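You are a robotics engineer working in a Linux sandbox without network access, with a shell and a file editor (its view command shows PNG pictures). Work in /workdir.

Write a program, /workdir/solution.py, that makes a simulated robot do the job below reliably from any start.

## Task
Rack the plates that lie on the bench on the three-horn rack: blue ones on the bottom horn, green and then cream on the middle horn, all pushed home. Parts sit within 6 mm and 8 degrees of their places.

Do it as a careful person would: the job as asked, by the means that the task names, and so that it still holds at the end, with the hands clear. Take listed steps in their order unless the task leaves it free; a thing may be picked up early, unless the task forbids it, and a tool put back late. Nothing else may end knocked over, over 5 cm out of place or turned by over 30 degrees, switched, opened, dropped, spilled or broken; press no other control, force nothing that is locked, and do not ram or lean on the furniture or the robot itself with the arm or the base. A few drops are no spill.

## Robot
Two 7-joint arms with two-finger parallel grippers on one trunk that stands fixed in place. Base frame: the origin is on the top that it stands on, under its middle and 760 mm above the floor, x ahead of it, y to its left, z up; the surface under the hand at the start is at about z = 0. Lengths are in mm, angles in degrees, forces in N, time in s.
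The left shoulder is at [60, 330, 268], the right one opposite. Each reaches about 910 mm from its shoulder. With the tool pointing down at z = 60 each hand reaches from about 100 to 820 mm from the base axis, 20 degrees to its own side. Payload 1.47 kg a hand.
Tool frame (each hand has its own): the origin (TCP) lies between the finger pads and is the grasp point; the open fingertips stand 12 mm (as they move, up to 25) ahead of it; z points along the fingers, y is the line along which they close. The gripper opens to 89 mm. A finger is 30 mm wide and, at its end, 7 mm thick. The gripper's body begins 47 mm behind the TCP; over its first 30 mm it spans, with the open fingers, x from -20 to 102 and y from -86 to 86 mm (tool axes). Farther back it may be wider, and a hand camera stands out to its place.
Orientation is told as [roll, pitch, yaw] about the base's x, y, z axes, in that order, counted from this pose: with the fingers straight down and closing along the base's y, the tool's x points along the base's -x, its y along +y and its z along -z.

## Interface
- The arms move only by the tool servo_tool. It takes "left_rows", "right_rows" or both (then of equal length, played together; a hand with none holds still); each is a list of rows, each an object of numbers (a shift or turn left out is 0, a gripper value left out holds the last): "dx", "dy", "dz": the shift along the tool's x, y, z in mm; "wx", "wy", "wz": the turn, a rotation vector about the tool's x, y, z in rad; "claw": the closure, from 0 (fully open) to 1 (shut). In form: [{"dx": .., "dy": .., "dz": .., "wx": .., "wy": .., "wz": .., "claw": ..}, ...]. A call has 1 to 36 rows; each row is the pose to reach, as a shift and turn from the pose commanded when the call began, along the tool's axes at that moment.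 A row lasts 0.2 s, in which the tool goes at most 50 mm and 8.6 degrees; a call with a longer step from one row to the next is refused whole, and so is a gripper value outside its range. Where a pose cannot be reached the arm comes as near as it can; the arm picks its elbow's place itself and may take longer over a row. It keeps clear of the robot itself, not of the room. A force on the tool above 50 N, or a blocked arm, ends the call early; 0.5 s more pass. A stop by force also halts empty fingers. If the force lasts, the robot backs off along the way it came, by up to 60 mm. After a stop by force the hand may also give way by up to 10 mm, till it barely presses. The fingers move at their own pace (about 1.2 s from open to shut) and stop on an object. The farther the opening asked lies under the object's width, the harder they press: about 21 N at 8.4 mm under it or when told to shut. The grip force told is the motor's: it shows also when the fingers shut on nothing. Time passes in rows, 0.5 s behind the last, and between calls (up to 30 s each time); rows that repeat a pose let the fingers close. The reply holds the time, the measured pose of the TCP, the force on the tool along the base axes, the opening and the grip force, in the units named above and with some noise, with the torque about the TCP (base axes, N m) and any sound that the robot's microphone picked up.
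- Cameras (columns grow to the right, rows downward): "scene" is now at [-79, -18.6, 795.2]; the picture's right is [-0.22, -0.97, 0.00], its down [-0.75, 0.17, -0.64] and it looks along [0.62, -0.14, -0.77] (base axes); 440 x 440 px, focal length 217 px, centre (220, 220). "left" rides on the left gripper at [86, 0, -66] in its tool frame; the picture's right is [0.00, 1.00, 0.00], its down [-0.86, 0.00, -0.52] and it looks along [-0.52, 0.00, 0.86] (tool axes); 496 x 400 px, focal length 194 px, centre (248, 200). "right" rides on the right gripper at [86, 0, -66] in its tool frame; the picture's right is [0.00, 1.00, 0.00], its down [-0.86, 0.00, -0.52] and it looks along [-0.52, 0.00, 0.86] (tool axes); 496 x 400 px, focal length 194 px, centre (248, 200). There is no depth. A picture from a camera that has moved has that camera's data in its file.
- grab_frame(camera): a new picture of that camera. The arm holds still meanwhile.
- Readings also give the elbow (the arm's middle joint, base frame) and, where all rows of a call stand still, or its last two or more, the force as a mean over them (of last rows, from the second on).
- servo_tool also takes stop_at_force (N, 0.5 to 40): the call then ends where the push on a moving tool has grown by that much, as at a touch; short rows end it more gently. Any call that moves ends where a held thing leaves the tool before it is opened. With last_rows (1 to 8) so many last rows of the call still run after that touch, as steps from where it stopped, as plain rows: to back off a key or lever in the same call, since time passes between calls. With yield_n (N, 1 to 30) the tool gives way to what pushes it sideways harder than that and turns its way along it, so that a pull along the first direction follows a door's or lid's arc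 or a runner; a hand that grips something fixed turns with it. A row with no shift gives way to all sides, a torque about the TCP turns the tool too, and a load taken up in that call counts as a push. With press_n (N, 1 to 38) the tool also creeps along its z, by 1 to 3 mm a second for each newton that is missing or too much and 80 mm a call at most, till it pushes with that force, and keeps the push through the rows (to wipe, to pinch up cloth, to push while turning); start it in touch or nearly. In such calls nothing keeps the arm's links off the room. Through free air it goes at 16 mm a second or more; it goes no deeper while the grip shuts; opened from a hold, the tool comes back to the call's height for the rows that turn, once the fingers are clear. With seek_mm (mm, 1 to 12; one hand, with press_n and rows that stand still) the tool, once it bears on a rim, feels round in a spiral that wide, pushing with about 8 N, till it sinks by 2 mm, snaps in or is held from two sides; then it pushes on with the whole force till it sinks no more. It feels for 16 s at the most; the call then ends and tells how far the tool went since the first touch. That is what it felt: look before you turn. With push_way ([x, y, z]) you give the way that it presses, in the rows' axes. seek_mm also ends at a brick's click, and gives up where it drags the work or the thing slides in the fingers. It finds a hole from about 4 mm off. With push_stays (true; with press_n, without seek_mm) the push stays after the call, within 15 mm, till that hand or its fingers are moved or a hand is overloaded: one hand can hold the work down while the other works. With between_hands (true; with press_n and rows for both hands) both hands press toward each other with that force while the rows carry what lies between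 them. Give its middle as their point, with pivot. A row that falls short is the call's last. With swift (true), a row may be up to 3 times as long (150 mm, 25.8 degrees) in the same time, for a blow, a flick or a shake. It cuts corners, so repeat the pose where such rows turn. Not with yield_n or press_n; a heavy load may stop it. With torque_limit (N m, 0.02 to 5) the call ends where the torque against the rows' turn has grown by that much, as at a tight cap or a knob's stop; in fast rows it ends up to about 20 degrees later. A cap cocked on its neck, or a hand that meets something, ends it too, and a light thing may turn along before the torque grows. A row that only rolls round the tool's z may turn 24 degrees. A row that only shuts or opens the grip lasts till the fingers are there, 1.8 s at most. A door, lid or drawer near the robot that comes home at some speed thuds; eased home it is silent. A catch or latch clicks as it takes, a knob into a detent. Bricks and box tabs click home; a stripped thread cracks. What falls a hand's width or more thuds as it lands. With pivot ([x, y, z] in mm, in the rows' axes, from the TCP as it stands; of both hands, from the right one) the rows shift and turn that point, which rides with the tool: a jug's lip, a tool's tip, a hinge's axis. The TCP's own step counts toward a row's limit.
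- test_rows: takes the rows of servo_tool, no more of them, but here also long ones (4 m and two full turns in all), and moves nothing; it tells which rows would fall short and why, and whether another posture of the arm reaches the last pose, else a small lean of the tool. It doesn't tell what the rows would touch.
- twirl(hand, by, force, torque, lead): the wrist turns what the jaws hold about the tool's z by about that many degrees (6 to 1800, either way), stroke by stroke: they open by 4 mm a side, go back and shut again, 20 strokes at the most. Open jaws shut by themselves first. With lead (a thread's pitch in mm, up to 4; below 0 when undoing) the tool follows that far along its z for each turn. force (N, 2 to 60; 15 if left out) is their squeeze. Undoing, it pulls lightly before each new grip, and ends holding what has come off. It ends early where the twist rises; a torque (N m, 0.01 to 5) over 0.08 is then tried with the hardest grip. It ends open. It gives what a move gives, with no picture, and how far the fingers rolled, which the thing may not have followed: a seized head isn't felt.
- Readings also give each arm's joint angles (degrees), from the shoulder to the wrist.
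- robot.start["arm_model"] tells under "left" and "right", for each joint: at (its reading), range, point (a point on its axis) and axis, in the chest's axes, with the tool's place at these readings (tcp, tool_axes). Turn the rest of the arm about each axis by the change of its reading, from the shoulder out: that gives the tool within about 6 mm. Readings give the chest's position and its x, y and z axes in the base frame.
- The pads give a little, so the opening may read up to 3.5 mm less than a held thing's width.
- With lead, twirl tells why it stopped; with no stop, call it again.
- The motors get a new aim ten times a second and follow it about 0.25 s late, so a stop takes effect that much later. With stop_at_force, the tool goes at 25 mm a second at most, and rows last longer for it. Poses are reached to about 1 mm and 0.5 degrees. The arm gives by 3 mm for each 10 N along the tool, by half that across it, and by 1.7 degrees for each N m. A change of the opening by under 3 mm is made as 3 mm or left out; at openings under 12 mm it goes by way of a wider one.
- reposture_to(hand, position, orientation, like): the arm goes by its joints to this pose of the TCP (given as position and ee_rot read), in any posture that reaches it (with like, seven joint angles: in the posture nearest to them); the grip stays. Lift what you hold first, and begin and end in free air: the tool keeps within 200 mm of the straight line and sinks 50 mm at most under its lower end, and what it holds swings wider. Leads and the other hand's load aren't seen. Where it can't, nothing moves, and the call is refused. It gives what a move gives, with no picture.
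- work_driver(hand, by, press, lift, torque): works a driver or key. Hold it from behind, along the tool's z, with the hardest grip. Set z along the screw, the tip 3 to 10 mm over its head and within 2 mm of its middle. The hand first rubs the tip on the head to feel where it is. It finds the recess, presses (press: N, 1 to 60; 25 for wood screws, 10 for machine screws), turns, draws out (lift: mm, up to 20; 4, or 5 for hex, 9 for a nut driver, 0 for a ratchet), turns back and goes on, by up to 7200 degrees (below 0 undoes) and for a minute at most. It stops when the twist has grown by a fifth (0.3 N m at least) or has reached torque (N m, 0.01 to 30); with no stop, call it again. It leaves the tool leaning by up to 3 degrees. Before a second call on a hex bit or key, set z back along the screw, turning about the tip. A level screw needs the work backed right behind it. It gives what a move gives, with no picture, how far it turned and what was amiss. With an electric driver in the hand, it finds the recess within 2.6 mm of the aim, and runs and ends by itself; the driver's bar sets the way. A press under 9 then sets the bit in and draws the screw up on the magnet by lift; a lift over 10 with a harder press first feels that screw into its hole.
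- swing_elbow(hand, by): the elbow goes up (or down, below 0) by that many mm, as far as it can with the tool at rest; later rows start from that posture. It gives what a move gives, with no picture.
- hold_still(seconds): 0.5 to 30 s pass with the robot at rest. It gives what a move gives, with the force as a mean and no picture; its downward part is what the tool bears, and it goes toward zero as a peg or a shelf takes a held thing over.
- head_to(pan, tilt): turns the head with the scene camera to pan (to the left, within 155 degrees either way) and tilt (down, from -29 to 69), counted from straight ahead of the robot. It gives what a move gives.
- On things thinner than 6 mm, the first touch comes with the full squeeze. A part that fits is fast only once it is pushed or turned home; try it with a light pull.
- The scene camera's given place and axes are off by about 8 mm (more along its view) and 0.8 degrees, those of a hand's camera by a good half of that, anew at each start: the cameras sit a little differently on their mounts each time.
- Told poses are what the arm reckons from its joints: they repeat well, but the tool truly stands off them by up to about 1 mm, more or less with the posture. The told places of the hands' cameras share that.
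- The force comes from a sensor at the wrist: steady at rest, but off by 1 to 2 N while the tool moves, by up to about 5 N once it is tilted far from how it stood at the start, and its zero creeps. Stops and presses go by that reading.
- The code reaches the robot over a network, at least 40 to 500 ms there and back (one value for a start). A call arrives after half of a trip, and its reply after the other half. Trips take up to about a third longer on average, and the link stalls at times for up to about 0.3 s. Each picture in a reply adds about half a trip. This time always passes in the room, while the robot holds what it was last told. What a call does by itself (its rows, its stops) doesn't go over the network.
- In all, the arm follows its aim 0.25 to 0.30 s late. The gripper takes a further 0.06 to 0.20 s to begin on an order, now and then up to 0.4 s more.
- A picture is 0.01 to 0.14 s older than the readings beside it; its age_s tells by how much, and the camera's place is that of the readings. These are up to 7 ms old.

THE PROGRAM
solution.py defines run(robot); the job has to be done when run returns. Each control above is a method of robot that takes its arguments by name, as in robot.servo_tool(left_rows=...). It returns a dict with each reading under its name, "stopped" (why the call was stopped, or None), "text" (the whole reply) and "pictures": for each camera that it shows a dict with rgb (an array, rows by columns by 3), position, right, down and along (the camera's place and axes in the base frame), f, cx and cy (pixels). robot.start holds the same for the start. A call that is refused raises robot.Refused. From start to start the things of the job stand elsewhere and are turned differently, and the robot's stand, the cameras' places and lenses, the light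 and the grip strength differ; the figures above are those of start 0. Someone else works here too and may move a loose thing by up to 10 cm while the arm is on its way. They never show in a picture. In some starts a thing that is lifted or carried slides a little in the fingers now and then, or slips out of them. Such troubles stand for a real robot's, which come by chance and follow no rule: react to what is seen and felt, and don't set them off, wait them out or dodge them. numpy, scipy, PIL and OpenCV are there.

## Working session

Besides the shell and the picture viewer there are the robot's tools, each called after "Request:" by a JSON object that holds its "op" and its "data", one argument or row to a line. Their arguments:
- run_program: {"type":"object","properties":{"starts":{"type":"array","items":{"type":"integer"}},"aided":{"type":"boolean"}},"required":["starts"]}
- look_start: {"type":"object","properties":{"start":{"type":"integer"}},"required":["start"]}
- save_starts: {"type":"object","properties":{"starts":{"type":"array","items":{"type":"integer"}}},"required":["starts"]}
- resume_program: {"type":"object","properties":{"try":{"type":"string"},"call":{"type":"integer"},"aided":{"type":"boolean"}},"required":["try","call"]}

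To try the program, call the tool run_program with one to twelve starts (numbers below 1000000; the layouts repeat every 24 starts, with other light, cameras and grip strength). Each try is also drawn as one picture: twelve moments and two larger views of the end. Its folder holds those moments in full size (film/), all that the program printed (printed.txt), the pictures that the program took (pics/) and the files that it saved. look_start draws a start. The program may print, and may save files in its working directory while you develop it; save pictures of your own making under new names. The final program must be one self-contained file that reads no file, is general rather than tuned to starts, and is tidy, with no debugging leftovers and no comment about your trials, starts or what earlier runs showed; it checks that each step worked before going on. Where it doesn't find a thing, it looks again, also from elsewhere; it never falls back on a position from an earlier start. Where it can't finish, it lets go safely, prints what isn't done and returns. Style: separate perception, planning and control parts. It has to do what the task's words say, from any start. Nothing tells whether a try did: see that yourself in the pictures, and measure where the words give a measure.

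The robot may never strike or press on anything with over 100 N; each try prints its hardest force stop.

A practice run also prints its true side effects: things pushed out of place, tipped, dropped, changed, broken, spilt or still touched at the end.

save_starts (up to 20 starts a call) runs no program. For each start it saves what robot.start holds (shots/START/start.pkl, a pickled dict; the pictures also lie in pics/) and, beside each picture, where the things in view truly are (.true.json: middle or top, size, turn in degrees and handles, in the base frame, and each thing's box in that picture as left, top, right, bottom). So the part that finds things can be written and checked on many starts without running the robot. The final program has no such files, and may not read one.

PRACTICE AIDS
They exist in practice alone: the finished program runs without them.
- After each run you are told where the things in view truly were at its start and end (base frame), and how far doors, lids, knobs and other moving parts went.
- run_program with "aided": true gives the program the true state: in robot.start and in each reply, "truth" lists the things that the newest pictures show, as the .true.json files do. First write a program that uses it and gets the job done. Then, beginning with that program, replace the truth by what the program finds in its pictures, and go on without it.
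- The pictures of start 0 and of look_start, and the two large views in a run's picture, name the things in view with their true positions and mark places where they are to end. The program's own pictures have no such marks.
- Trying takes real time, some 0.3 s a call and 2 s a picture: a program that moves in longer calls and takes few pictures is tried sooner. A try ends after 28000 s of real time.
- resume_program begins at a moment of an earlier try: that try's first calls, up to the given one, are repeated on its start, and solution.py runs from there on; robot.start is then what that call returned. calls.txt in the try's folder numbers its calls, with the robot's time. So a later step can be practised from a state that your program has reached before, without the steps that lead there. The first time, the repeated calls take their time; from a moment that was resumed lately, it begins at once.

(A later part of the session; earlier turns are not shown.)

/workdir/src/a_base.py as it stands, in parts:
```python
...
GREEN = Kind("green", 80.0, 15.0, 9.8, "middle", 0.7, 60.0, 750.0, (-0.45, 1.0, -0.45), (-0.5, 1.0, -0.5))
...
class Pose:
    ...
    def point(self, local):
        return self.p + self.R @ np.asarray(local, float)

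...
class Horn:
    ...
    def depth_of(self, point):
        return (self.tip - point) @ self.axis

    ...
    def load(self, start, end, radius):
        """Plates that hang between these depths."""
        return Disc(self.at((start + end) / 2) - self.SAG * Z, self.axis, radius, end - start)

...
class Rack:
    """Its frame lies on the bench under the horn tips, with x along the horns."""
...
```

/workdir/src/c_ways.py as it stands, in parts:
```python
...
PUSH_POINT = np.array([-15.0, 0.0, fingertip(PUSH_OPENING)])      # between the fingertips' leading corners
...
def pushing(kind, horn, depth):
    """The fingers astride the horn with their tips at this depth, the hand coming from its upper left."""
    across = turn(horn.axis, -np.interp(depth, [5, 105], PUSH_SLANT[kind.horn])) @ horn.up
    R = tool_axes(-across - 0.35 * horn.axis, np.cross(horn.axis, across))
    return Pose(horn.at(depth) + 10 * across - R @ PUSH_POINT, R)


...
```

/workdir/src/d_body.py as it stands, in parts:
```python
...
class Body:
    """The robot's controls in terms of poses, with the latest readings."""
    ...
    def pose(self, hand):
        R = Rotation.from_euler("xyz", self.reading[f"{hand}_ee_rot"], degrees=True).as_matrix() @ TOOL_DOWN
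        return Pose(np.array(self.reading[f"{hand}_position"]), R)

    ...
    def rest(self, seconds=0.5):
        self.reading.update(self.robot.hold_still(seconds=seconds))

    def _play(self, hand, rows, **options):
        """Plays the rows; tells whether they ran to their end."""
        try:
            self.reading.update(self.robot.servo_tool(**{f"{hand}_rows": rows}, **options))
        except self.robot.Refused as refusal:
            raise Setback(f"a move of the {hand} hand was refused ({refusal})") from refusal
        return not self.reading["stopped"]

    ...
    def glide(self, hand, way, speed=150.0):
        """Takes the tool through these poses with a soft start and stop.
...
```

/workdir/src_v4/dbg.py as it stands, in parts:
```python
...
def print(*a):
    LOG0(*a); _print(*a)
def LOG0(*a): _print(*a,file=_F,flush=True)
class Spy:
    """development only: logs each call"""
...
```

```bash
cd /workdir && cat src/c_ways.py src/dbg.py src/x_dev.py src/x_exp.py; cat tilt.py nud.py ana.py
```

```text
# ======================================================================================
# Planning: the tool's ways
# ======================================================================================

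HANDOVER = np.array([440.0, -80.0, 220.0])      # the plate's middle; its faces look left and right
ASIDE = np.array([430.0, -230.0, 270.0])        # where the right hand hides nothing of the rack's top
HOVER = 130.0
FERRY_HEIGHT = 45.0
PUSH_OPENING = 62.0
PUSH_POINT = np.array([-15.0, 0.0, fingertip(PUSH_OPENING)])      # between the fingertips' leading corners
PUSH_SLANT = {"bottom": (52, 37), "middle": (58, 58)}      # at the tip and at the post; clear of sign and horns
STANDOFF = 45.0                                 # from the horn's tip to a held plate, while that is measured


def from_above(x, y, z, bearing, lean=0.0):
    """The tool pointing down with its camera toward the bearing, and leaning that way."""
    out = level(bearing)
    return Pose(np.array([x, y, z], float), tool_axes(-Z + np.tan(np.radians(lean)) * out, np.cross(out, Z)))


LOOKOUT = {"left": from_above(510, 230, 420, 0, 13), "right": from_above(530, -440, 420, 0, 13)}
CALIBRATION_POSES = {
    "left": [from_above(560, 130, 200, 70), from_above(560, -60, 170, -10), from_above(560, -20, 260, -90),
             from_above(470, 60, 150, -140, -15)],
    "right": [from_above(600, -280, 200, 70), from_above(600, -400, 170, -10), from_above(600, -360, 260, -90),
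              from_above(560, -200, 150, -140, -15)]}
SEARCH_POSES = {"left": [from_above(480, 220, 420, 90, 13), from_above(480, -40, 420, -90, 13)],
                "right": [from_above(520, -380, 420, 90, 13), from_above(600, -620, 420, -90, 13)]}


def looking(eye, aim):
    """The pose that puts the camera there, with this direction a little above the fingers in its picture."""
    R = tool_axes(aim, np.cross(Z, aim)) @ turn(Y, 14)
    return Pose(eye - R @ CAMERA, R)


FAR_SIGHTINGS = [looking(np.array([330.0, 80.0, 700.0]), level(-100)),
                 looking(np.array([420.0, -40.0, 660.0]), level(-105))]


def sighting(horn, bearing, height, glance, distance=215.0):
    """A pose that shows the horn's tip, given the camera's bearing off the horn, its height angle and side-glance."""
    out = turn(Z, bearing) @ turn(horn.left, -height) @ unit(horn.axis * [1, 1, 0])
    return looking(horn.at(15) + distance * out, turn(Z, glance) @ -out)


def top_sightings(rack):
    """Shows the yellow plates, from far enough off for a rack whose place is known only roughly."""
    return [sighting(rack.horns["top"], 55, -15, 15, 270)]


def horn_sightings(rack):
    middle, bottom = rack.horns["middle"], rack.horns["bottom"]
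    return [sighting(middle, 85, 5, 0), sighting(middle, 60, -30, 10), sighting(middle, 30, 5, 25),
            sighting(bottom, 25, 15, 30), sighting(bottom, 55, 15, 5)]


def stack_sightings(kind, horn):
    angles = {"bottom": [(55, 15, 5), (25, 15, 30)], "middle": [(85, 5, 0), (30, 5, 25)]}
    return [sighting(horn, *each) for each in angles[kind.horn]]


def ring_width(kind):
    return kind.radius - PAD_IN_HOLE


def ring_opening(kind):
    return min(FULL_OPENING, ring_width(kind) + 16)


def ring_grip(plate, bearing, flip):
    """One finger in the hole, the other on the rim at this bearing, their tips just over the bench."""
    out = level(bearing)
    middle = (plate.kind.radius + PAD_IN_HOLE) / 2
    height = fingertip(ring_width(plate.kind)) + 1.5
    return Pose(np.array([*plate.xy, height]) + middle * out, tool_axes(-Z, flip * out))


def over(grip):
    """Where the camera sees the whole plate before the grip."""
    return grip.back(HOVER).moved(-30 * grip.R[:, 0])


def presenting(kind, flip):
    """The ring grip once the plate stands upright at the handover, held from below."""
    flat = Plate(kind, np.zeros(2))
    grip, upright = ring_grip(flat, 90, flip), turn(X, -90)
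    return Pose(HANDOVER + upright @ (grip.p - flat.centre), upright @ grip.R)


def lifting_way(plate, bearing, flip):
    """Over the plate, grip, lift, carry it flat, stand it upright and draw back."""
    grip, upright = ring_grip(plate, bearing, flip), presenting(plate.kind, flip)
    flat = ring_grip(Plate(plate.kind, HANDOVER[:2] + [20, 40]), 90, flip).moved(80 * Z)
    return [over(grip), grip, grip.moved(70 * Z), flat, upright, upright.back(90)]


def free_bearings(plate, others, room):
    """The bearings at which the outer finger has room beside the rim."""
    bearings = []
    for bearing in np.arange(0, 360, 30):
        out = level(bearing)
        finger = [plate.centre + (plate.kind.radius + a) * out + b * np.cross(Z, out)
                  for a in (6, 22) for b in (-15, 0, 15)]
        gaps = [np.linalg.norm((finger - other.centre)[:, :2], axis=1).min() - other.kind.radius for other in others]
        if min(gaps + [room.distance(np.array(finger)).min()]) > 5:
            bearings.append(bearing)
    return bearings


def pinch(kind, centre, normal):
    """The upright plate held by its faces near its top, with the hand leaning to its left."""
    left = unit(np.cross(Z, normal))
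    up = np.cross(normal, left)
    return Pose(centre + kind.pinch * turn(normal, -5) @ up, tool_axes(-left - up, normal))


def pinched_middle(kind):
    """Where that pinch has the plate's middle, in the tool frame."""
    tool = pinch(kind, np.zeros(3), X)
    return -tool.p @ tool.R


def threading_depth(horn):
    return min(32.0, horn.seat - 36)


class Aim:
    """A belief about where across a horn, to its left and up, a plate's hole passes over the tip."""

    PLAY = 1.5              # between the hole and the horn
    LIKELIEST = (0.0, -1.1)
    STEP = 0.25
    OFFSETS = np.stack(np.meshgrid(*[np.arange(-7, 7.1, STEP)] * 2), axis=-1)

    def __init__(self):
        self.prior = (1 + np.sum((self.OFFSETS - self.LIKELIEST) ** 2, axis=-1) / 3) ** -2.5
        self.belief = self.prior

    def best(self):
        chance = gaussian_filter(self.belief, 0.9 / self.STEP)
        return self.OFFSETS[np.unravel_index(chance.argmax(), chance.shape)]

    def learn(self, offset, passed):
        """Takes in how an attempt went. The next plate will sit a little differently in the fingers."""
        chance = 0.9 / (1 + np.exp((np.linalg.norm(self.OFFSETS - offset, axis=-1) - self.PLAY) / 0.3))
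        self.belief = self.belief * (chance if passed else 1 - chance)
        if passed:
            self.belief = gaussian_filter(self.belief / self.belief.max(), 0.5 / self.STEP) + 0.05 * self.prior


def hanging_way(kind, horn):
    """Up to the presented plate, pinch, carry it round the sign, thread it on and draw back."""
    take, on = pinch(kind, HANDOVER, Y), pinch(kind, horn.at(threading_depth(horn)), horn.axis)
    lane = horn.at(-125) + 200 * horn.left
    lane[2] = max(lane[2], HANDOVER[2])
    return [take.back(110), take, pinch(kind, lane, horn.axis), pinch(kind, horn.at(-90), horn.axis),
            pinch(kind, horn.at(-STANDOFF), horn.axis), on, on.back(80), on.back(80).moved(70 * horn.axis)]


def pushing(kind, horn, depth):
    """The fingers astride the horn with their tips at this depth, the hand coming from its upper left."""
    across = turn(horn.axis, -np.interp(depth, [5, 105], PUSH_SLANT[kind.horn])) @ horn.up
    R = tool_axes(-across - 0.35 * horn.axis, np.cross(horn.axis, across))
    return Pose(horn.at(depth) + 10 * across - R @ PUSH_POINT, R)


def squaring_roll(tool, horn):
    """A roll, in radians, toward where both fingertips stand equally deep, so that the plate is square on the horn."""
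    skew = (tool.R[:, 1] @ horn.axis) / (tool.R[:, 0] @ horn.axis)
    return 0.6 * skew if abs(skew) > np.radians(0.1) else 0.0


def pushing_way(kind, horn):
    """Before the horn, astride its tip, and on to where the plate is home."""
    return [pushing(kind, horn, depth) for depth in (-45, 5, horn.seat - kind.thickness)]


def crowding(plate, others, room, a, b):
    """How little room the plate and the hand over it have on straight tracks from a to b; 0 if enough."""
    points = a[..., None, :] + np.linspace(0, 1, 20)[:, None] * (b - a)[..., None, :]

    def off_room(z):
        return room.distance(np.concatenate([points, np.full_like(points[..., :1], z)], axis=-1))

    gaps = [np.linalg.norm(points - other.xy, axis=-1) - other.kind.radius for other in others]
    gap = np.min(gaps + [off_room(10), off_room(70)], axis=0) - plate.kind.radius
    headroom = np.min([off_room(z) for z in (110, 170, 240, 380)], axis=0)
    return 0.1 * np.maximum(0, 20 - gap) + 0.3 * np.maximum(0, -gap) + np.maximum(0, 12 - 0.1 * headroom)


def ferrying_track(plate, others, room, shoulders):
    """Points over the bench, clear of other plates if it can be, that lead to a free place that both hands reach."""
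    def grid(xs, ys):
        return np.stack(np.meshgrid(xs, ys), axis=-1).reshape(-1, 2)

    def cost(a, b):
        return np.linalg.norm(b - a, axis=-1) * (1 + crowding(plate, others, room, a, b).mean(axis=-1))

    goals = grid(np.arange(440, 591, 25), np.arange(-160, 181, 30))
    reaches = np.linalg.norm(goals[:, None] - shoulders[:, :2], axis=2)
    goals = goals[(reaches < min(plate.kind.reach - 25, 640)).all(axis=1)
                  & (np.linalg.norm(goals - plate.xy, axis=1) > 40)]
    bends = grid(np.arange(440, 701, 35), np.arange(-760, 241, 50))
    total = (cost(plate.xy, bends)[:, None] + cost(bends[:, None], goals[None])
             + 1000 * crowding(plate, others, room, goals, goals)[:, 0]
             + 0.5 * np.linalg.norm(goals - HANDOVER[:2], axis=1))
    bend, goal = np.unravel_index(total.argmin(), total.shape)
    return [plate.xy, bends[bend], goals[goal]]


def wrist_side(xy, shoulder, rack):
    """Where the wrist likes to be beside this spot: toward the shoulder if it is far, away from the horns if near."""
    inward = shoulder - [*xy, shoulder[2]]
    far = np.clip((np.linalg.norm(inward) - 640) / 150, 0, 1)
    near_horns = np.clip((300 - np.linalg.norm(xy - rack.frame.p[:2])) / 120, 0, 1)
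    return far * unit(inward) + near_horns * rack.frame.R @ [0.8, 0.6, 0]


def ferrying_way(kind, track, bearing, flip, shoulder, rack):
    """Over the plate, grip, carry it low along the track, set it down and rise."""
    bearings = np.unwrap([bearing_of(xy - shoulder[:2]) for xy in track], period=360)
    grips = [ring_grip(Plate(kind, xy), bearing + turned, flip) for xy, turned in zip(track, bearings - bearings[0])]
    hover = over(grips[0]).moved(45 * wrist_side(track[0], shoulder, rack))
    return [hover, grips[0].moved(32 * Z), grips[0], *(grip.moved(FERRY_HEIGHT * Z) for grip in grips),
            grips[-1], grips[-1].moved(90 * Z)]


def dragging_way(plate, others, room, shoulder, rack, swerve, lean, flip):
    """Over the plate, the shut fingers down into its hole, draw it to a handier spot and rise.

    The fingers rise a little while they draw, since they would wedge the plate against the bench otherwise."""
    side = wrist_side(plate.xy, shoulder, rack)
    side = unit(side + 0.1 * level(bearing_of(shoulder[:2] - plate.xy)))
    swerves = np.arange(-swerve, swerve + 1, 15)
    goals = np.array([plate.xy + 70 * level(bearing)[:2] for bearing in bearing_of(side) + swerves])
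    goal = goals[np.argmin(crowding(plate, others, room, plate.xy, goals).mean(axis=1) + np.abs(swerves) / 100)]
    R = tool_axes(-np.tan(np.radians(lean)) * side - Z, flip * side)
    hook = Pose(np.array([*plate.xy, 2.5 + 7 * abs(R[2, 1])]) - fingertip(0) * R[:, 2], R)
    drawn = hook.moved([*(goal - plate.xy), 5])
    return [over(hook), hook, drawn, drawn.back(70)]
np.set_printoptions(precision=1,suppress=True,linewidth=220)
_F=open('calls.log','w')
def LOG(*a): LOG0(*a)
_print=print
def print(*a):
    LOG0(*a); _print(*a)
def LOG0(*a): _print(*a,file=_F,flush=True)
class Spy:
    """development only: logs each call"""
    def __init__(s,robot,quiet=False):
        s.r=robot; s.start=robot.start; s.Refused=robot.Refused; s.n=0; s.truth=robot.start.get('truth'); s.quiet=quiet
    def __getattr__(s,name):
        f=getattr(s.r,name)
        def call(**kw):
            try: r=f(**kw)
            except s.Refused as e:
                LOG('  REFUSED',name,e); raise
            s.n+=1
            if r.get('truth'): s.truth=r['truth']
            hs=[h for h in('left','right') if kw.get('hand')==h or h+'_rows' in kw] or (['left','right'] if name=='hold_still' else [])
            opt={k:v for k,v in kw.items() if k in('stop_at_force','press_n','yield_n','camera')}
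            if name=='hold_still': hs=['right']
            if not hs: LOG(f'  #{s.n} {name} {opt}')
            for k in hs:
                LOG(f"  #{s.n} {name[:5]}{len(kw.get(k+'_rows',[])) or ''} {k[0]} t{r['time_s']} p{r[k+'_position']} e{np.round(r[k+'_ee_rot'],1).tolist()} F{r[k+'_contact_force']} T{r[k+'_torque']} g{r[k+'_finger_gap']}/{r[k+'_grip_force']} q{np.round(r[k+'_joint angles']).astype(int).tolist()} {opt or ''} {'STOP '+r['stopped'][11:75] if r['stopped'] else ''}".replace(', ',','))
            extra=[l for l in r['text'].split('\n') if 'joints allow' not in l and l!='taken' and 'changed by as much as was asked' not in l and not l.startswith(('left_','right_','chest','head','time_s','truth'))]
            if extra: LOG('     !',extra)
            return r
        return call
    def near(s,p):
        x=min(s.truth,key=lambda x:np.linalg.norm(np.array(x['centre'])-p)); LOG('   truth',x['name'][:8],x['centre'],'tilt',x['tilt'],'yaw',x['yaw']); return x


import pickle, traceback
_plain_run = run
class DScout(Scout):
    log=[]
    def view(s,camera,above_fingers=True):
        v=super().view(camera,above_fingers); r=s.body.robot
        s.log.append(dict(n=r.n,cam=camera,tag='band' if not above_fingers else '',truth=r.truth,mount=s.mounts[camera].copy(),pose={h:(s.body.pose(h).p,s.body.pose(h).R) for h in OTHER}))
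        pickle.dump(s.log,open('log.pkl','wb')); return v
    def set_rack(s,rack,spare=0.0):
        super().set_rack(rack,spare); LOG0('@@ rack',rack.frame.p,round(rack.yaw,2),[(h.bare,round(float(h.seat),1)) for h in rack.horns.values()])
        if not spare: LOG0('@@ mounts',s.mounts['left'].round(2).tolist(),s.mounts['right'].round(2).tolist())
    def survey(s,thorough=False):
        p=super().survey(thorough); LOG0('@@ survey',thorough,[(q.kind.name[0],*np.round(q.xy).astype(int).tolist()) for q in p]); return p
    def offset_of(s,plate,hand):
        o=super().offset_of(plate,hand); LOG0('@@ hover',hand,plate.kind.name,plate.xy,o[1],'offset',o[0]); return o
    def plate_in_hand(s,kind):
        h=super().plate_in_hand(kind); LOG0('@@ held',kind.name,'slip',s.body.pose('right').R@(h-pinched_middle(kind))); return h
class DHands(Hands):
    def push(s,kind,horn,depth,slack,limit):
        r=super().push(kind,horn,depth,slack,limit); LOG0('@@ push',kind.name,'aim',round(depth,1),'reached',np.round(r,1)); return r
_fsf=find_stack_face
def find_stack_face(v,k,h):
    d=_fsf(v,k,h); LOG0('@@ face',k.name,d if d is None else round(d-h.seat,1)); return d
class DAim(Aim):
    def learn(s,offset,passed):
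        LOG0('@@ aim',offset.tolist(),bool(passed)); super().learn(offset,passed)
Scout,Hands,Aim=DScout,DHands,DAim
def run(robot):
    _plain_run(Spy(robot))
import pickle
def tipz(w): return 55*np.sqrt(1-(0.6448-(89-w)/110)**2)-30.04
def run(robot):
    r=Spy(robot); b=Body(r); rack=Rack((377.6,-599.6),0.59); horn=rack.horns['middle']; kind=GREEN
    b.rest(); idle=b.force('right'); rec=[]
    def state():
        p=b.pose('right'); return horn.depth_of(p.point([-15,0,tipz(b.opening('right'))])), np.degrees(p.R[:,1]@horn.axis)
    def show(tag):
        d,s=state(); return '%s%.2f/%+.2f/%.1f'%(tag,d,s,(b.force('right')-idle)@horn.axis)
    def snap(tag):
        pic=b.picture('right'); p=b.pose('right'); rec.append(dict(tag=tag,pic=pic,state=state(),p=p.p,R=p.R,w=b.opening('right'))); pickle.dump(rec,open('rec.pkl','wb'))
    b.grip('right',86)
    b.feel('right',[pushing(kind,horn,5)],10); b.feel('right',[pushing(kind,horn,32)],17)
    for aim in range(38,132,9):
        out=[]
        for _ in range(25):
            d,s=state(); short=aim-d; load=(b.force('right')-idle)@horn.axis
            if short<2.1 and (abs(s)<0.08 or short<0.9): break
            step=0 if short<2.1 else min(2,max(.35,.5*(short-1.6))+.25*max(0,4.9-load))
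            b.nudge('right',-step*horn.axis,0.6*np.radians(s)/.94 if abs(s)>0.08 else 0); out.append(show(''))
        out=['n%d'%len(out)]+out[-1:]
        snap('before')
        for share in (0.6,1,1):
            d,s=state(); w=b.opening('right'); ws=np.arange(58,89,.1)
            new=ws[np.argmin(abs((tipz(ws)-tipz(w))*0.33-share*(aim-d)))]
            if w-new<2: continue
            b.grip('right',new); out.append(show('w%.1f>%.1f '%(new,b.opening('right'))))
        snap('after')
        print(aim,' '.join(out))
        b.grip('right',86)
    b.glide('right',[pushing(kind,horn,5),pushing(kind,horn,-45)],120)
import sys,glob,re,numpy as np
from scipy.spatial.transform import Rotation
TD=np.diag([-1.,1,-1]); ax=np.array([np.cos(np.radians(3)),0,np.sin(np.radians(3))]); up=np.array([-ax[2],0,ax[0]])
def rd(l):
    p=np.array(eval(re.search(r' p(\[.*?\])',l).group(1)));e=eval(re.search(r' e(\[.*?\])',l).group(1))
    R=Rotation.from_euler('xyz',e,degrees=True).as_matrix()@TD
    a,b=(p+R@[-15,s*34.5,20.6] for s in(1,-1))
    # plate yaw (pitch 0) and depth of its middle
    da,db=-a@ax,-b@ax
    yaw=(da-db)/(a[1]-b[1])
    mid=da+yaw*(-600-a[1])
    return np.degrees(yaw),mid,-(p+R@[-15,0,20.6])@ax
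T={'green':15,'cream':12.5}; Rr={'green':80,'cream':67.5}
allg=[]
for d in sorted(sum((glob.glob(f'runs/{p}*') for p in sys.argv[1:]),[])):
    L=open(d+'/calls.log').read().split('\n'); out=[]; prev=None
    for i,l in enumerate(L):
        m=re.match(r'@@ push (green|cream) aim ([\d.]+) reached \[ *([\d.]+)',l)
        kick='passed its limit' in l and l.startswith('  #')
        if kick: k=kk
        elif m: k=kk=m.group(1)
        else: continue
        seq=[x for x in L[max(0,i-6):i+1] if x.startswith('  #')]
        y,mid,dep=rd(seq[-2])
        if prev: 
            g=prev[1]-mid-T[k]; gr=g-abs(np.radians(y-prev[0]))*Rr[k]
            out.append(f'{"KICK " if kick else ""}{k[0]}{y:+.1f}° {g:.1f}/{gr:.1f}'); allg.append((g,gr,y-prev[0]))
        else: out.append(f'{k[0]}{y:+.1f}°')
        if not kick: prev=(y,mid)
    print(d[5:],' | '.join(out))
a=np.array(allg); a=a[abs(a[:,0])<3]; print(a.mean(0),a.std(0),(a[:,1]<0).mean())
import sys,glob,re,numpy as np
from scipy.spatial.transform import Rotation
np.set_printoptions(precision=2,suppress=True,linewidth=200)
W={'blue':19.6,'green':9.8,'cream':4.9}
TD=np.diag([-1.,1,-1]); PP=np.array([-15,0,20.6]); ax=np.array([np.cos(np.radians(3)),0,np.sin(np.radians(3))])
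rows=[]
def rd(l):
    p=np.array(eval(re.search(r' p(\[.*?\])',l).group(1)));e=eval(re.search(r' e(\[.*?\])',l).group(1));F=np.array(eval(re.search(r' F(\[.*?\])',l).group(1)))
    R=Rotation.from_euler('xyz',e,degrees=True).as_matrix()@TD
    return -(p+R@PP)@ax,F@ax
for d in sorted(sum((glob.glob(f'runs/{p}*') for p in sys.argv[1:]),[])):
    L=open(d+'/calls.log').read().split('\n')
    for i,l in enumerate(L):
        m=re.match(r'@@ push (\w+) aim ([\d.]+) reached \[ *([\d.]+)',l)
        if not m: continue
        k,aim,reached=m.group(1),float(m.group(2)),float(m.group(3))
        j=i-1
        while j>0 and 'hold_' not in L[j]: j-=1
        seq=[x for x in L[j:i] if x.startswith('  #')]
        idle=rd(seq[0])[1]
        body=seq[:-1]
        n=len(body)
        while ' servo4 ' in body[n-1] and 'stop_at' not in body[n-1]: n-=1
        st=[rd(x) for x in body[n-1:]]
        off=reached-st[-1][0]
        if abs(aim-reached)>3: continue
        print(d[-9:],k[0],' '.join(f'{aim-a-off:.1f}/{b-idle:.0f}' for a,b in st))
import sys,glob,re,pickle,numpy as np
np.set_printoptions(precision=1,suppress=True,linewidth=200)
for d in sorted(sum((glob.glob(f'runs/{p}*') for p in sys.argv[1:]),[])):
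    L=open(d+'/calls.log').read().split('\n')
    print('==',d)
    racks=[l[8:].split('[(')[0] for l in L if l.startswith('@@ rack')]; print('  rack',racks[:3])
    sl=np.array([np.array(re.search(r'\[(.*)\]',l).group(1).split(),float) for l in L if l.startswith('@@ held')])
    if len(sl): print('  held',len(sl),'mean',sl.mean(0),'max',abs(sl).max(0))
    of=np.array([np.array(re.findall(r'\[(.*?)\]',l)[-1].split(),float) for l in L if l.startswith('@@ hover')])
    if len(of): print('  hover',len(of),'max',abs(of).max(0))
    print('  push',[re.sub(r'@@ push (.)\w+ aim ([\d.]+) reached \[ *([\d.]+) +([\d.-]+) *\]',r'\1 \2>\3/\4',l) for l in L if l.startswith('@@ push')])
    for i,l in enumerate(L):
        if l.startswith(('Start','Try','Not','Rack')) or 'REFUSED' in l or ('STOP' in l and "'stop_at_force': 10.0" not in l) or l.startswith('@@ FAULT') or l.startswith('     !'): print('  ',l[:230])
    print('  aims',''.join('+' if 'True' in l else '-' for l in L if l.startswith('@@ aim')))
    print('  faces',[l[8:] for l in L if l.startswith('@@ face')])
```

```bash
cd /workdir && python3 nud.py 046_start13[6-8] | cut -c1-170; python3 tilt.py 044 046 | cut -c1-220; grep -n "passed its limit" -B7 runs/046_start139/calls.log | cut -c1-220
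```

```text
_start136 b 10.9/12 9.4/11 7.4/12 4.7/11 2.5/11 1.2/11 1.2/11 0.3/11 0.3/12 0.3/12 -0.6/12
_start136 b 9.6/9 7.8/10 5.8/10 4.1/10 2.8/11 1.3/10 -0.1/11
_start136 g 7.9/7 4.3/5 2.8/7 1.1/5 1.1/5 1.0/7 -0.4/6
_start136 g 57.1/-0 54.8/-0 53.3/0 52.4/4 51.3/5 48.8/5 46.7/5 45.2/6 43.0/5 41.1/6 40.5/7 38.2/6 36.1/6 33.9/7 31.5/7 30.4/8 28.6/7 26.8/8 24.4/8 22.1/6 20.3/7 18.4/7 16
_start136 g 11.4/0 9.2/-0 8.2/3 7.3/5 5.6/6 4.3/6 2.8/6 0.6/6 0.5/6 0.5/6 -0.5/6
_start136 c 4.2/3 2.2/4 1.8/4 1.1/4 0.9/4 -0.2/3
_start136 c 5.9/4 4.2/5 0.9/3 0.9/3 0.6/4 0.1/3 0.1/3 -0.1/4
_start136 c 4.7/3 2.9/4 1.5/4 1.4/4 0.8/5 0.7/5 -0.7/3
_start136 c 5.4/4 3.4/3 0.8/3 0.8/3 0.4/3 0.0/3
_start137 b 31.8/0 29.5/-0 28.1/0 26.3/1 25.9/5 26.1/6 26.2/10 23.9/10 21.5/10 19.0/9 18.4/10 15.7/9 14.0/10 12.0/9 10.3/10 7.9/11 7.1/11 4.8/10 2.3/11 2.4/12 0.3/10 0.3/
_start137 b 9.9/10 8.1/10 6.3/11 4.8/11 2.5/11 0.6/10 0.6/10 0.5/11 0.5/11 0.5/11 0.5/11 0.4/13 -0.7/11
_start137 g 8.2/7 6.1/6 4.1/7 2.2/7 1.0/6 0.8/6 0.4/7 0.4/7 0.4/7 -0.5/7
_start137 g 59.3/0 57.6/0 55.8/1 54.9/5 53.4/6 52.1/6 49.9/7 48.0/7 45.9/6 44.2/7 42.4/7 41.2/8 38.7/7 37.8/7 35.3/8 33.1/7 30.9/7 28.9/7 26.3/7 25.4/8 22.3/7 21.0/7 19.2
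_start137 g 7.4/6 4.9/7 3.1/7 2.0/7 0.7/7 0.7/7 0.5/7 -0.7/7
_start137 c 4.9/4 3.2/4 1.8/4 0.5/4 0.5/4 0.4/4 0.4/4 -0.3/5
_start137 c 5.2/5 3.3/5 1.4/4 1.1/5 -0.6/4
_start137 c 4.9/4 3.0/3 1.1/4 1.1/4 0.6/5 -0.7/4
_start137 c 5.9/4 3.9/4 2.4/4 1.2/4 0.7/5 0.7/5 0.3/5 0.2/5 -0.7/4
_start138 b 11.2/12 8.3/11 6.8/11 5.1/11 2.7/11 2.7/13 -0.9/10
_start138 b 11.3/11 9.2/11 7.1/11 4.8/11 2.5/11 0.9/10 0.9/10 0.9/11 0.8/11 0.8/11 0.8/13 -0.8/11
_start138 g 7.9/7 6.2/8 4.3/8 2.2/8 0.4/7 0.4/7 0.3/8 -0.9/7
_start138 g 7.3/6 5.0/7 3.9/7 2.3/7 0.5/7 0.4/7 0.4/7 0.4/7 -0.6/7
_start138 g 6.6/7 5.4/7 3.5/8 1.7/7 0.5/7 0.5/7 0.4/7 0.2/8 0.2/8 -1.3/7
_start138 c 5.8/4 3.9/4 1.8/5 0.7/4 0.7/4 0.7/4 0.6/4 0.2/5 -1.3/4
_start138 c 32.1/-0 29.8/0 27.7/0 26.8/2 24.7/2 23.7/4 21.9/4 20.1/4 17.1/4 15.4/4 14.1/4 11.4/4 9.6/4 7.7/4 6.0/4 3.3/4 1.7/4 1.7/4 -0.1/4
_start138 c 6.1/5 3.9/4 1.6/4 0.9/4 -0.1/4
_start138 c 5.5/4 3.6/4 2.4/4 0.8/4 0.8/4 0.5/5 0.5/5 0.4/5 0.3/5 -0.5/5
044_start130 g+1.2° | g+1.1° 0.6/0.4 | g+0.5° 0.9/0.2 | g+0.9° 1.7/1.2 | c+0.2° 0.4/-0.5 | c+0.9° 0.0/-0.8 | c+0.9° -1.7/-1.7 | c+0.5° 2.0/1.5
044_start131 g-0.1° | g+0.3° 1.4/0.8 | g+1.7° 1.2/-0.7 | g+1.9° 0.7/0.4 | KICK g+0.4° -2.1/-4.1 | c+0.4° 0.5/-1.2 | c+0.6° -2.9/-3.2 | c+0.6° -13.0/-13.1 | c+0.5° -12.5/-12.6 | c+0.5° 0.2/0.1 | c+0.4° 0.6/0.5
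044_start132 g+0.2° | g+0.7° 0.3/-0.4 | g+2.2° 2.3/0.2 | g+1.7° 0.5/-0.1 | c+1.4° 0.3/-0.1 | c+0.9° -0.0/-0.7 | c+1.2° 1.2/0.7 | c+1.0° -0.2/-0.5
044_start133 g+0.1° | g+0.6° 1.3/0.6 | g+1.2° 0.5/-0.4 | g+1.9° 1.1/0.1 | c+0.9° 1.3/0.1 | c+0.7° 0.2/-0.0 | c+0.6° 0.2/0.0 | c+0.6° -0.1/-0.2
044_start134 g+0.7° | g+1.5° 1.0/-0.1 | g+1.6° 1.4/1.2 | g+1.6° 0.6/0.6 | c+0.8° 0.7/-0.2 | c+1.6° -0.3/-1.2 | c+1.0° 0.9/0.1 | c+1.0° 0.1/0.0
044_start135 g+1.7° | g+1.7° 0.9/0.7 | g+1.1° 1.4/0.6 | g+1.0° 1.1/0.9 | c+0.9° 0.0/-0.1 | c+1.1° -0.0/-0.3 | c+0.8° 0.7/0.4 | c+0.4° -0.1/-0.6
046_start136 g+0.1° | g+0.2° 0.9/0.7 | g+0.6° 1.0/0.6 | g+0.3° 0.3/-0.1 | c-0.0° 0.8/0.4 | c+0.9° 0.8/-0.2 | c+0.3° -0.1/-0.7 | c+0.4° 1.2/1.1
046_start137 g-0.1° | g+0.2° 0.8/0.3 | g+0.3° 1.1/1.0 | g+0.5° 0.2/-0.2 | c+0.0° 0.9/0.3 | c+0.5° 0.3/-0.2 | c+0.3° 0.5/0.2 | c+0.5° 0.5/0.2
046_start138 g+0.0° | g+0.4° 0.5/-0.0 | g+0.5° 1.1/0.8 | g+0.4° -0.0/-0.2 | c+0.4° 0.6/0.6 | c+0.4° 1.7/1.6 | c-0.0° 0.5/0.1 | c+0.3° 0.1/-0.3
046_start139 g-0.1° | g-0.3° 1.3/1.0 | g+0.7° 0.9/-0.5 | KICK g+0.5° 0.8/0.4 | g+0.6° 24.2/24.1 | c+0.6° -23.0/-23.0 | c+0.5° 0.4/0.3 | c+0.7° 0.2/-0.0 | c+0.6° 1.0/0.9
046_start140 g+0.1° | g+0.9° 1.1/-0.1 | g+0.5° 0.6/0.0 | g+0.7° 0.2/-0.0 | c+0.9° 1.2/1.0 | c+0.7° 0.4/0.2 | c+0.3° 0.2/-0.2 | c+0.5° 0.0/-0.2
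046_start141 g+0.3° | g+0.7° 1.3/0.8 | g+0.4° -0.2/-0.5 | g+0.7° 1.2/0.9 | c+0.8° 0.1/0.1 | c+0.9° 1.2/1.0 | c+0.2° -0.0/-0.9 | c+0.6° 1.1/0.6
046_start142 g+0.1° | g+0.2° 0.7/0.5 | g+0.1° 0.5/0.3 | g+0.1° 1.3/1.2 | c+0.2° -0.0/-0.2 | c-0.4° 1.0/0.3 | c+0.2° 0.7/0.0 | c+0.3° 0.5/0.5
046_start143 g+0.2° | g+0.4° 1.0/0.6 | g+0.7° 0.3/-0.1 | g+0.4° 1.2/0.8 | c+0.1° 0.4/-0.0 | c-0.2° 0.6/0.2 | c+0.2° 0.1/-0.4 | c+0.6° 1.5/0.9
[0.58264806 0.10419263 0.02061204] [0.73243108 0.81139677 0.49023617] 0.41836734693877553
727-  #659 servo4 r t1210.7 p[305.0,-577.2,406.3] e[58.8,-7.2,164.5] F[7.0,0.8,2.4] T[0.02,0.08,-0.05] g62.4/1.1 q[-32,-33,17,134,-50,84,2]  
728-  #660 servo4 r t1212.2 p[305.0,-577.2,406.3] e[58.9,-7.1,164.5] F[7.3,1.4,2.3] T[0.06,0.07,-0.02] g62.4/1.1 q[-32,-33,17,134,-50,84,2]  
729-  #661 servo4 r t1213.8 p[303.2,-577.2,406.4] e[59.0,-7.0,164.5] F[7.2,0.8,2.6] T[0.05,0.11,-0.06] g62.4/1.2 q[-32,-33,17,134,-50,84,2]  
730-  #662 servo4 r t1215.3 p[302.8,-577.4,406.5] e[58.9,-6.6,164.5] F[7.1,1.4,2.7] T[0.01,0.12,-0.06] g62.4/1.0 q[-32,-34,17,134,-50,84,2]  
731-  #663 servo4 r t1216.8 p[302.8,-577.4,406.5] e[58.9,-6.6,164.5] F[7.0,1.6,2.6] T[-0.02,0.13,-0.05] g62.4/1.7 q[-32,-34,17,134,-50,84,2]  
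732-  #664 servo4 r t1218.3 p[302.7,-577.4,406.5] e[58.9,-6.8,164.5] F[7.7,1.4,3.8] T[-0.04,0.14,-0.07] g62.4/1.0 q[-32,-34,17,134,-50,84,2]  
733-  #665 servo4 r t1219.9 p[302.7,-577.4,406.5] e[58.9,-6.8,164.5] F[7.5,1.5,3.8] T[-0.04,0.14,-0.06] g62.4/1.5 q[-32,-34,17,134,-50,84,2]  
734:  #666 servo4 r t1221.6 p[324.2,-572.5,416.6] e[59.3,-4.2,168.6] F[0.6,-0.8,0.4] T[0.1,0.01,-0.09] g69.6/0.2 q[-30,-34,17,134,-51,81,2]  STOP row 4 (right hand): the force on the tool passed its limit at 16
735:     ! ['stops so far: 1, the hardest at 162 N', 'stopped in row 4 (right hand): the force on the tool passed its limit at 162 N (the readings are from after the stop); the commanded pose is now the measured one']
```

View /workdir/start0/pics/000_scene.png

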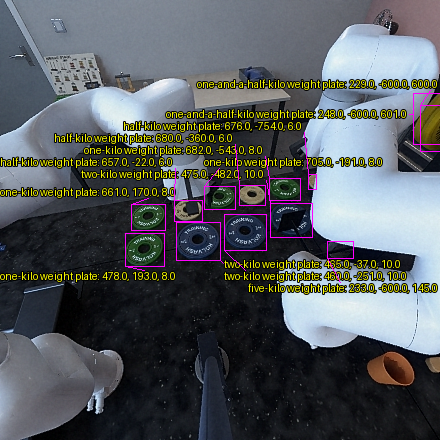

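```bash
cd /workdir && sed -n 1,110p src/c_plan.py; cat buildx.sh; python3 - <<'F'
import pickle,glob
s=pickle.load(open(sorted(glob.glob('shots/*/start.pkl'))[0],'rb'))
print(s['arm_model']['right'])
F
```

```text
# ======================================================================================
# Planning: arm postures and free ways
# ======================================================================================


class Arm:
    """Kinematics of one arm and a hull of balls round it. Works on many postures at once."""

    def __init__(self, start, hand):
        model = start["arm_model"][hand]
        chest = Pose(np.array(start["chest position"]), np.array(start["chest axes"]).T)
        self.at = np.array(model["at"])
        self.low, self.high = np.array(model["range"]).T
        self.points = np.array([chest.point(p) for p in model["point"]])
        self.axes = unit(np.array(model["axis"]) @ chest.R.T)
        self.tool = Pose(chest.point(model["tcp"]), chest.R @ np.array(model["tool_axes"]).T)
        self.cross = np.array([np.cross(np.eye(3), axis) for axis in self.axes])
        self.shoulder = self.points[0]
        self.link_balls = self._link_balls(1 if hand == "left" else -1)

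    def _link_balls(self, side):
        """Rows of (link, x, y, z, radius). The links bend out along the joints' axes; the arms mirror each other."""
        shoulder, elbow, wrist, flange = self.points[[1, 3, 5, 6]]
        upper, z = unit(self.points[2] - shoulder), self.tool.R[:, 2]
        fore = self.axes[4] * np.sign(self.axes[4] @ (wrist - elbow))
        bend = wrist - 268 * fore
        a2, a4, a6 = side * self.axes[[1, 3, 5]]
        balls = [(1, shoulder - 70 * a2, 62), (1, shoulder + 110 * upper - 70 * a2, 62),
                 (1, shoulder + 120 * upper, 58), (1, shoulder + 190 * upper, 54),
                 (2, (shoulder + 230 * upper + elbow) / 2, 54), (2, elbow - 15 * a4, 58), (2, elbow + 35 * a4, 54),
                 (3, elbow + 78 * a4, 58), (3, (elbow + bend) / 2 + 80 * a4, 52), (3, bend + 75 * a4, 58),
                 (3, bend + 30 * a4, 54), (3, bend - 8 * a4, 56), (3, wrist - 215 * fore, 50),
                 (3, wrist - 165 * fore, 48), (4, wrist - 120 * fore + 15 * a6, 48),
                 (4, wrist - 65 * fore + 55 * a6, 42), (4, wrist + 48 * a6, 48), (5, wrist - 12 * a6, 50),
                 (5, flange - 100 * z, 50), (5, flange - 50 * z, 47), (5, flange, 45)]
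        return np.array([[link, *centre, radius] for link, centre, radius in balls])

    @staticmethod
    def hand_balls(opening):
        """Rows of (x, y, z, radius) in the tool frame: body, camera, knuckles and, the last four, fingers."""
        side = opening / 2
        pairs = [(20, -85, 38), (side * 0.6 + 38, -58, 22), (side + 10, -28, 18),
                 (side + 3, fingertip(opening) - 13, 15)]
        return np.array([(0, 0, -120, 44), (45, 0, -78, 28), (84, 0, -66, 26)]
                        + [(0, sign * y, z, radius) for y, z, radius in pairs for sign in (-1, 1)], float)

    def _links(self, q):
        """Each link's turn and shift from its place in the model."""
        angle = np.radians(np.atleast_2d(q) - self.at)[:, :, None, None]
        own = np.eye(3) + np.sin(angle) * self.cross + (1 - np.cos(angle)) * (self.cross @ self.cross)
        own_shift = self.points - np.einsum("njab,jb->nja", own, self.points)
        R, t = own.copy(), own_shift.copy()
        for j in range(1, 7):
            t[:, j] = t[:, j - 1] + np.einsum("nab,nb->na", R[:, j - 1], own_shift[:, j])
            R[:, j] = R[:, j - 1] @ own[:, j]
        return R, t

    def pose(self, q):
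        R, t = self._links(q)
        return Pose(R[0, 6] @ self.tool.p + t[0, 6], R[0, 6] @ self.tool.R)

    def balls(self, q, hand):
        """Middles, radii and links of the arm's balls and of the given balls in the tool frame."""
        R, t = self._links(q)
        link = np.r_[self.link_balls[:, 0], np.full(len(hand), 6)].astype(int)
        centres = np.vstack([self.link_balls[:, 1:4], self.tool.p + hand[:, :3] @ self.tool.R.T])
        radii = np.r_[self.link_balls[:, 4], hand[:, 3]]
        return np.einsum("nmab,mb->nma", R[:, link], centres) + t[:, link], radii, link

    def step(self, q, goal):
        """The least joint motion toward the goal; also the error before it and the Jacobian."""
        R, t = self._links(q)
        tcp = R[:, 6] @ self.tool.p + t[:, 6]
        axes = np.einsum("njab,jb->nja", R, self.axes)
        arms = tcp[:, None] - np.einsum("njab,jb->nja", R, self.points) - t
        J = np.concatenate([np.cross(axes, arms) / 300, axes], axis=2).transpose(0, 2, 1)
        twist = Rotation.from_matrix(goal.R @ (R[:, 6] @ self.tool.R).transpose(0, 2, 1)).as_rotvec()
        error = np.c_[(goal.p - tcp) / 300, twist]
        Jt = J.transpose(0, 2, 1)
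        change = (Jt @ np.linalg.solve(J @ Jt + 1e-3 * np.eye(6), error[:, :, None]))[:, :, 0]
        change /= np.maximum(1, np.abs(change).max(axis=1, keepdims=True) / 0.35)
        return np.clip(q + np.degrees(change), self.low, self.high), np.linalg.norm(error, axis=1), J

    def postures(self, goal, seeds):
        """The different postures for this pose that the seeds lead to."""
        q = seeds
        for _ in range(40):
            q, error, _ = self.step(q, goal)
        q = q[error < 1e-3]
        return q[np.unique(np.round(q / 7), axis=0, return_index=True)[1]]

    def follow(self, q, poses):
        """The postures through which the servo takes the arm, and how much ease each start leaves.

        Ease is the least room to a joint's limit or a singular posture, in about degrees."""
        trail, ease = [], np.full(len(q), np.inf)
        for pose in poses:
            for _ in range(3):
                q, error, J = self.step(q, pose)
            room = np.minimum(q - self.low, self.high - q).min(axis=1)
            nimble = 150 * np.linalg.svd(J, compute_uv=False)[:, -1]
            ease = np.minimum(ease, np.where(error < 4e-3, np.minimum(room, nimble), -1))
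            trail.append(q)
        return np.stack(trail, axis=1), ease


class Room:
    """What the arms must keep clear of; spare is how far off the rack's place may be."""

    FIXTURES = (((-90, -40, 0), (45, 40, 860)),                 # the head's mast
cd /workdir; sh build.sh "$@"
cat >> solution.py <<'G'
_run=run
def run(robot):
    if 'arm_model' not in robot.start: robot.start['arm_model']=MODEL0
    _run(robot)
G
cat src/model0.py >> solution.py
{'at': [-54.85, -41.6, 24.43, 111.67, 16.64, 106.62, 148.77], 'range': [[-175.0, 175.0], [-116.0, 118.0], [-175.0, 175.0], [-3.0, 181.0], [-175.0, 175.0], [-95.0, 178.0], [-175.0, 175.0]], 'point': [[60.0, -330.0, 0.0], [60.0, -330.0, 0.0], [-52.0, -170.9, 219.1], [-13.7, -187.7, 250.9], [260.4, -327.8, 419.9], [260.4, -327.8, 419.9], [325.4, -367.1, 322.8]], 'axis': [[0.0, 0.0, 1.0], [0.8176, 0.5757, 0.0], [-0.3822, 0.5428, 0.7478], [0.5664, 0.777, -0.2746], [0.8197, -0.4966, 0.2856], [0.5182, 0.8553, -0.0002], [-0.0005, 0.0001, -1.0]], 'slides': [False, False, False, False, False, False, False], 'tcp': [325.3, -367.1, 173.0], 'tool_axes': [[-1.0, -0.0003, 0.0005], [-0.0003, 1.0, 0.0001], [-0.0005, 0.0001, -1.0]]}
```

```bash
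cd /workdir && cat > src/x_exp.py <<'F'
def run(robot):
    r=Spy(robot); b=Body(r); rack=Rack((377.6,-599.6),0.59); horn=rack.horns['middle']; kind=GREEN
    b.rest()
    b.glide('right',[pushing(kind,horn,-45)]); b.glide('right',[pushing(kind,horn,-35)],30)
    def dep():
        p=b.pose('right'); return horn.depth_of(p.point(PUSH_POINT)), np.degrees(p.R[:,1]@horn.axis)
    def rows(shift,rot=(0,0,0),shares=(0.5,1,1,1)):
        step=np.r_[shift,rot]
        return [dict(zip(("dx","dy","dz","wx","wy","wz"),map(float,s*step))) for s in shares]
    LOG0('A small steps')
    d0=dep()[0]
    for k in range(30):
        R=b.pose('right').R
        b._play('right',rows(-0.2*horn.axis@R))
        d,s=dep(); LOG0('A %.1f %.2f %+.2f'%(0.2*(k+1),d-d0,s),b.reading['right_joint angles'],b.reading['right_ee_rot'])
    LOG0('B reapproach')
    d0=dep()[0]
    for k in range(20):
        R=b.pose('right').R; u=-horn.axis@R
        rr=[dict(zip(("dx","dy","dz"),map(float,s*u))) for s in (-2,-4,-4,-2,0.2,0.2,0.2)]
        b._play('right',rr)
        d,s=dep(); LOG0('B %.1f %.2f %+.2f'%(0.2*(k+1),d-d0,s),b.reading['right_joint angles'])
    LOG0('C fresh single moves')
    for k in range(12):
        b.glide('right',[pushing(kind,horn,-45)],60)
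        b.glide('right',[pushing(kind,horn,-35+0.2*k)],20)
        d,s=dep(); LOG0('C %.1f %.2f %+.2f'%(0.2*k,d+35,s),b.reading['right_joint angles'])
F
sh buildx.sh x_exp
```

```text
(no output)
```

Request:
{"op": "resume_program", "data": {
  "try": "044_start132",
  "call": 371
}}

```text
start 132: the program ran to its end; ended at 721 s after 77 calls; force stops 0; side effects: none; picture: runs/048_start132/film.png
truly, at the start (base frame, mm): two-kilo weight plate middle [468.0, -33.0, 10.0], turned 87.0 degrees; two-kilo weight plate middle [460.0, -510.0, 10.0], turned 92.0 degrees; two-kilo weight plate middle [464.0, -262.0, 10.0], turned 101.0 degrees; one-kilo weight plate middle [459.0, 181.0, 8.0], turned 101.0 degrees; one-kilo weight plate middle [665.0, 180.0, 8.0], turned 102.0 degrees; one-kilo weight plate middle [707.0, -180.0, 8.0], turned 88.0 degrees; one-kilo weight plate middle [682.0, -530.0, 8.0], turned 88.0 degrees; half-kilo weight plate middle [482.0, -698.0, 6.0], turned 94.0 degrees; half-kilo weight plate middle [694.0, -7.0, 6.0], turned 96.0 degrees; half-kilo weight plate middle [709.0, -361.0, 6.0], turned 91.0 degrees; half-kilo weight plate middle [658.0, -703.0, 6.0], turned 92.0 degrees; one-and-a-half-kilo weight plate middle [248.0, -600.0, 601.0], turned 95.0 degrees; one-and-a-half-kilo weight plate middle [230.0, -600.0, 600.0], turned 92.0 degrees; five-kilo weight plate middle [234.0, -600.0, 145.0], turned 92.0 degrees
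truly, at the end (base frame, mm): two-kilo weight plate middle [256.0, -600.0, 146.0], turned 84.0 degrees; two-kilo weight plate middle [296.0, -600.0, 148.0], turned 93.0 degrees; two-kilo weight plate middle [276.0, -600.0, 147.0], turned 91.0 degrees; one-kilo weight plate middle [347.0, -600.0, 391.0], turned 87.0 degrees; one-kilo weight plate middle [665.0, 180.0, 8.0], turned 102.0 degrees; one-kilo weight plate middle [707.0, -180.0, 8.0], turned 88.0 degrees; one-kilo weight plate middle [682.0, -530.0, 8.0], turned 88.0 degrees; half-kilo weight plate middle [482.0, -698.0, 6.0], turned 94.0 degrees; half-kilo weight plate middle [694.0, -7.0, 6.0], turned 96.0 degrees; half-kilo weight plate middle [709.0, -361.0, 6.0], turned 91.0 degrees; half-kilo weight plate middle [658.0, -703.0, 6.0], turned 92.0 degrees; one-and-a-half-kilo weight plate middle [248.0, -600.0, 601.0], turned 95.0 degrees; one-and-a-half-kilo weight plate middle [230.0, -600.0, 600.0], turned 92.0 degrees; five-kilo weight plate middle [234.0, -600.0, 145.0], turned 92.0 degrees
```

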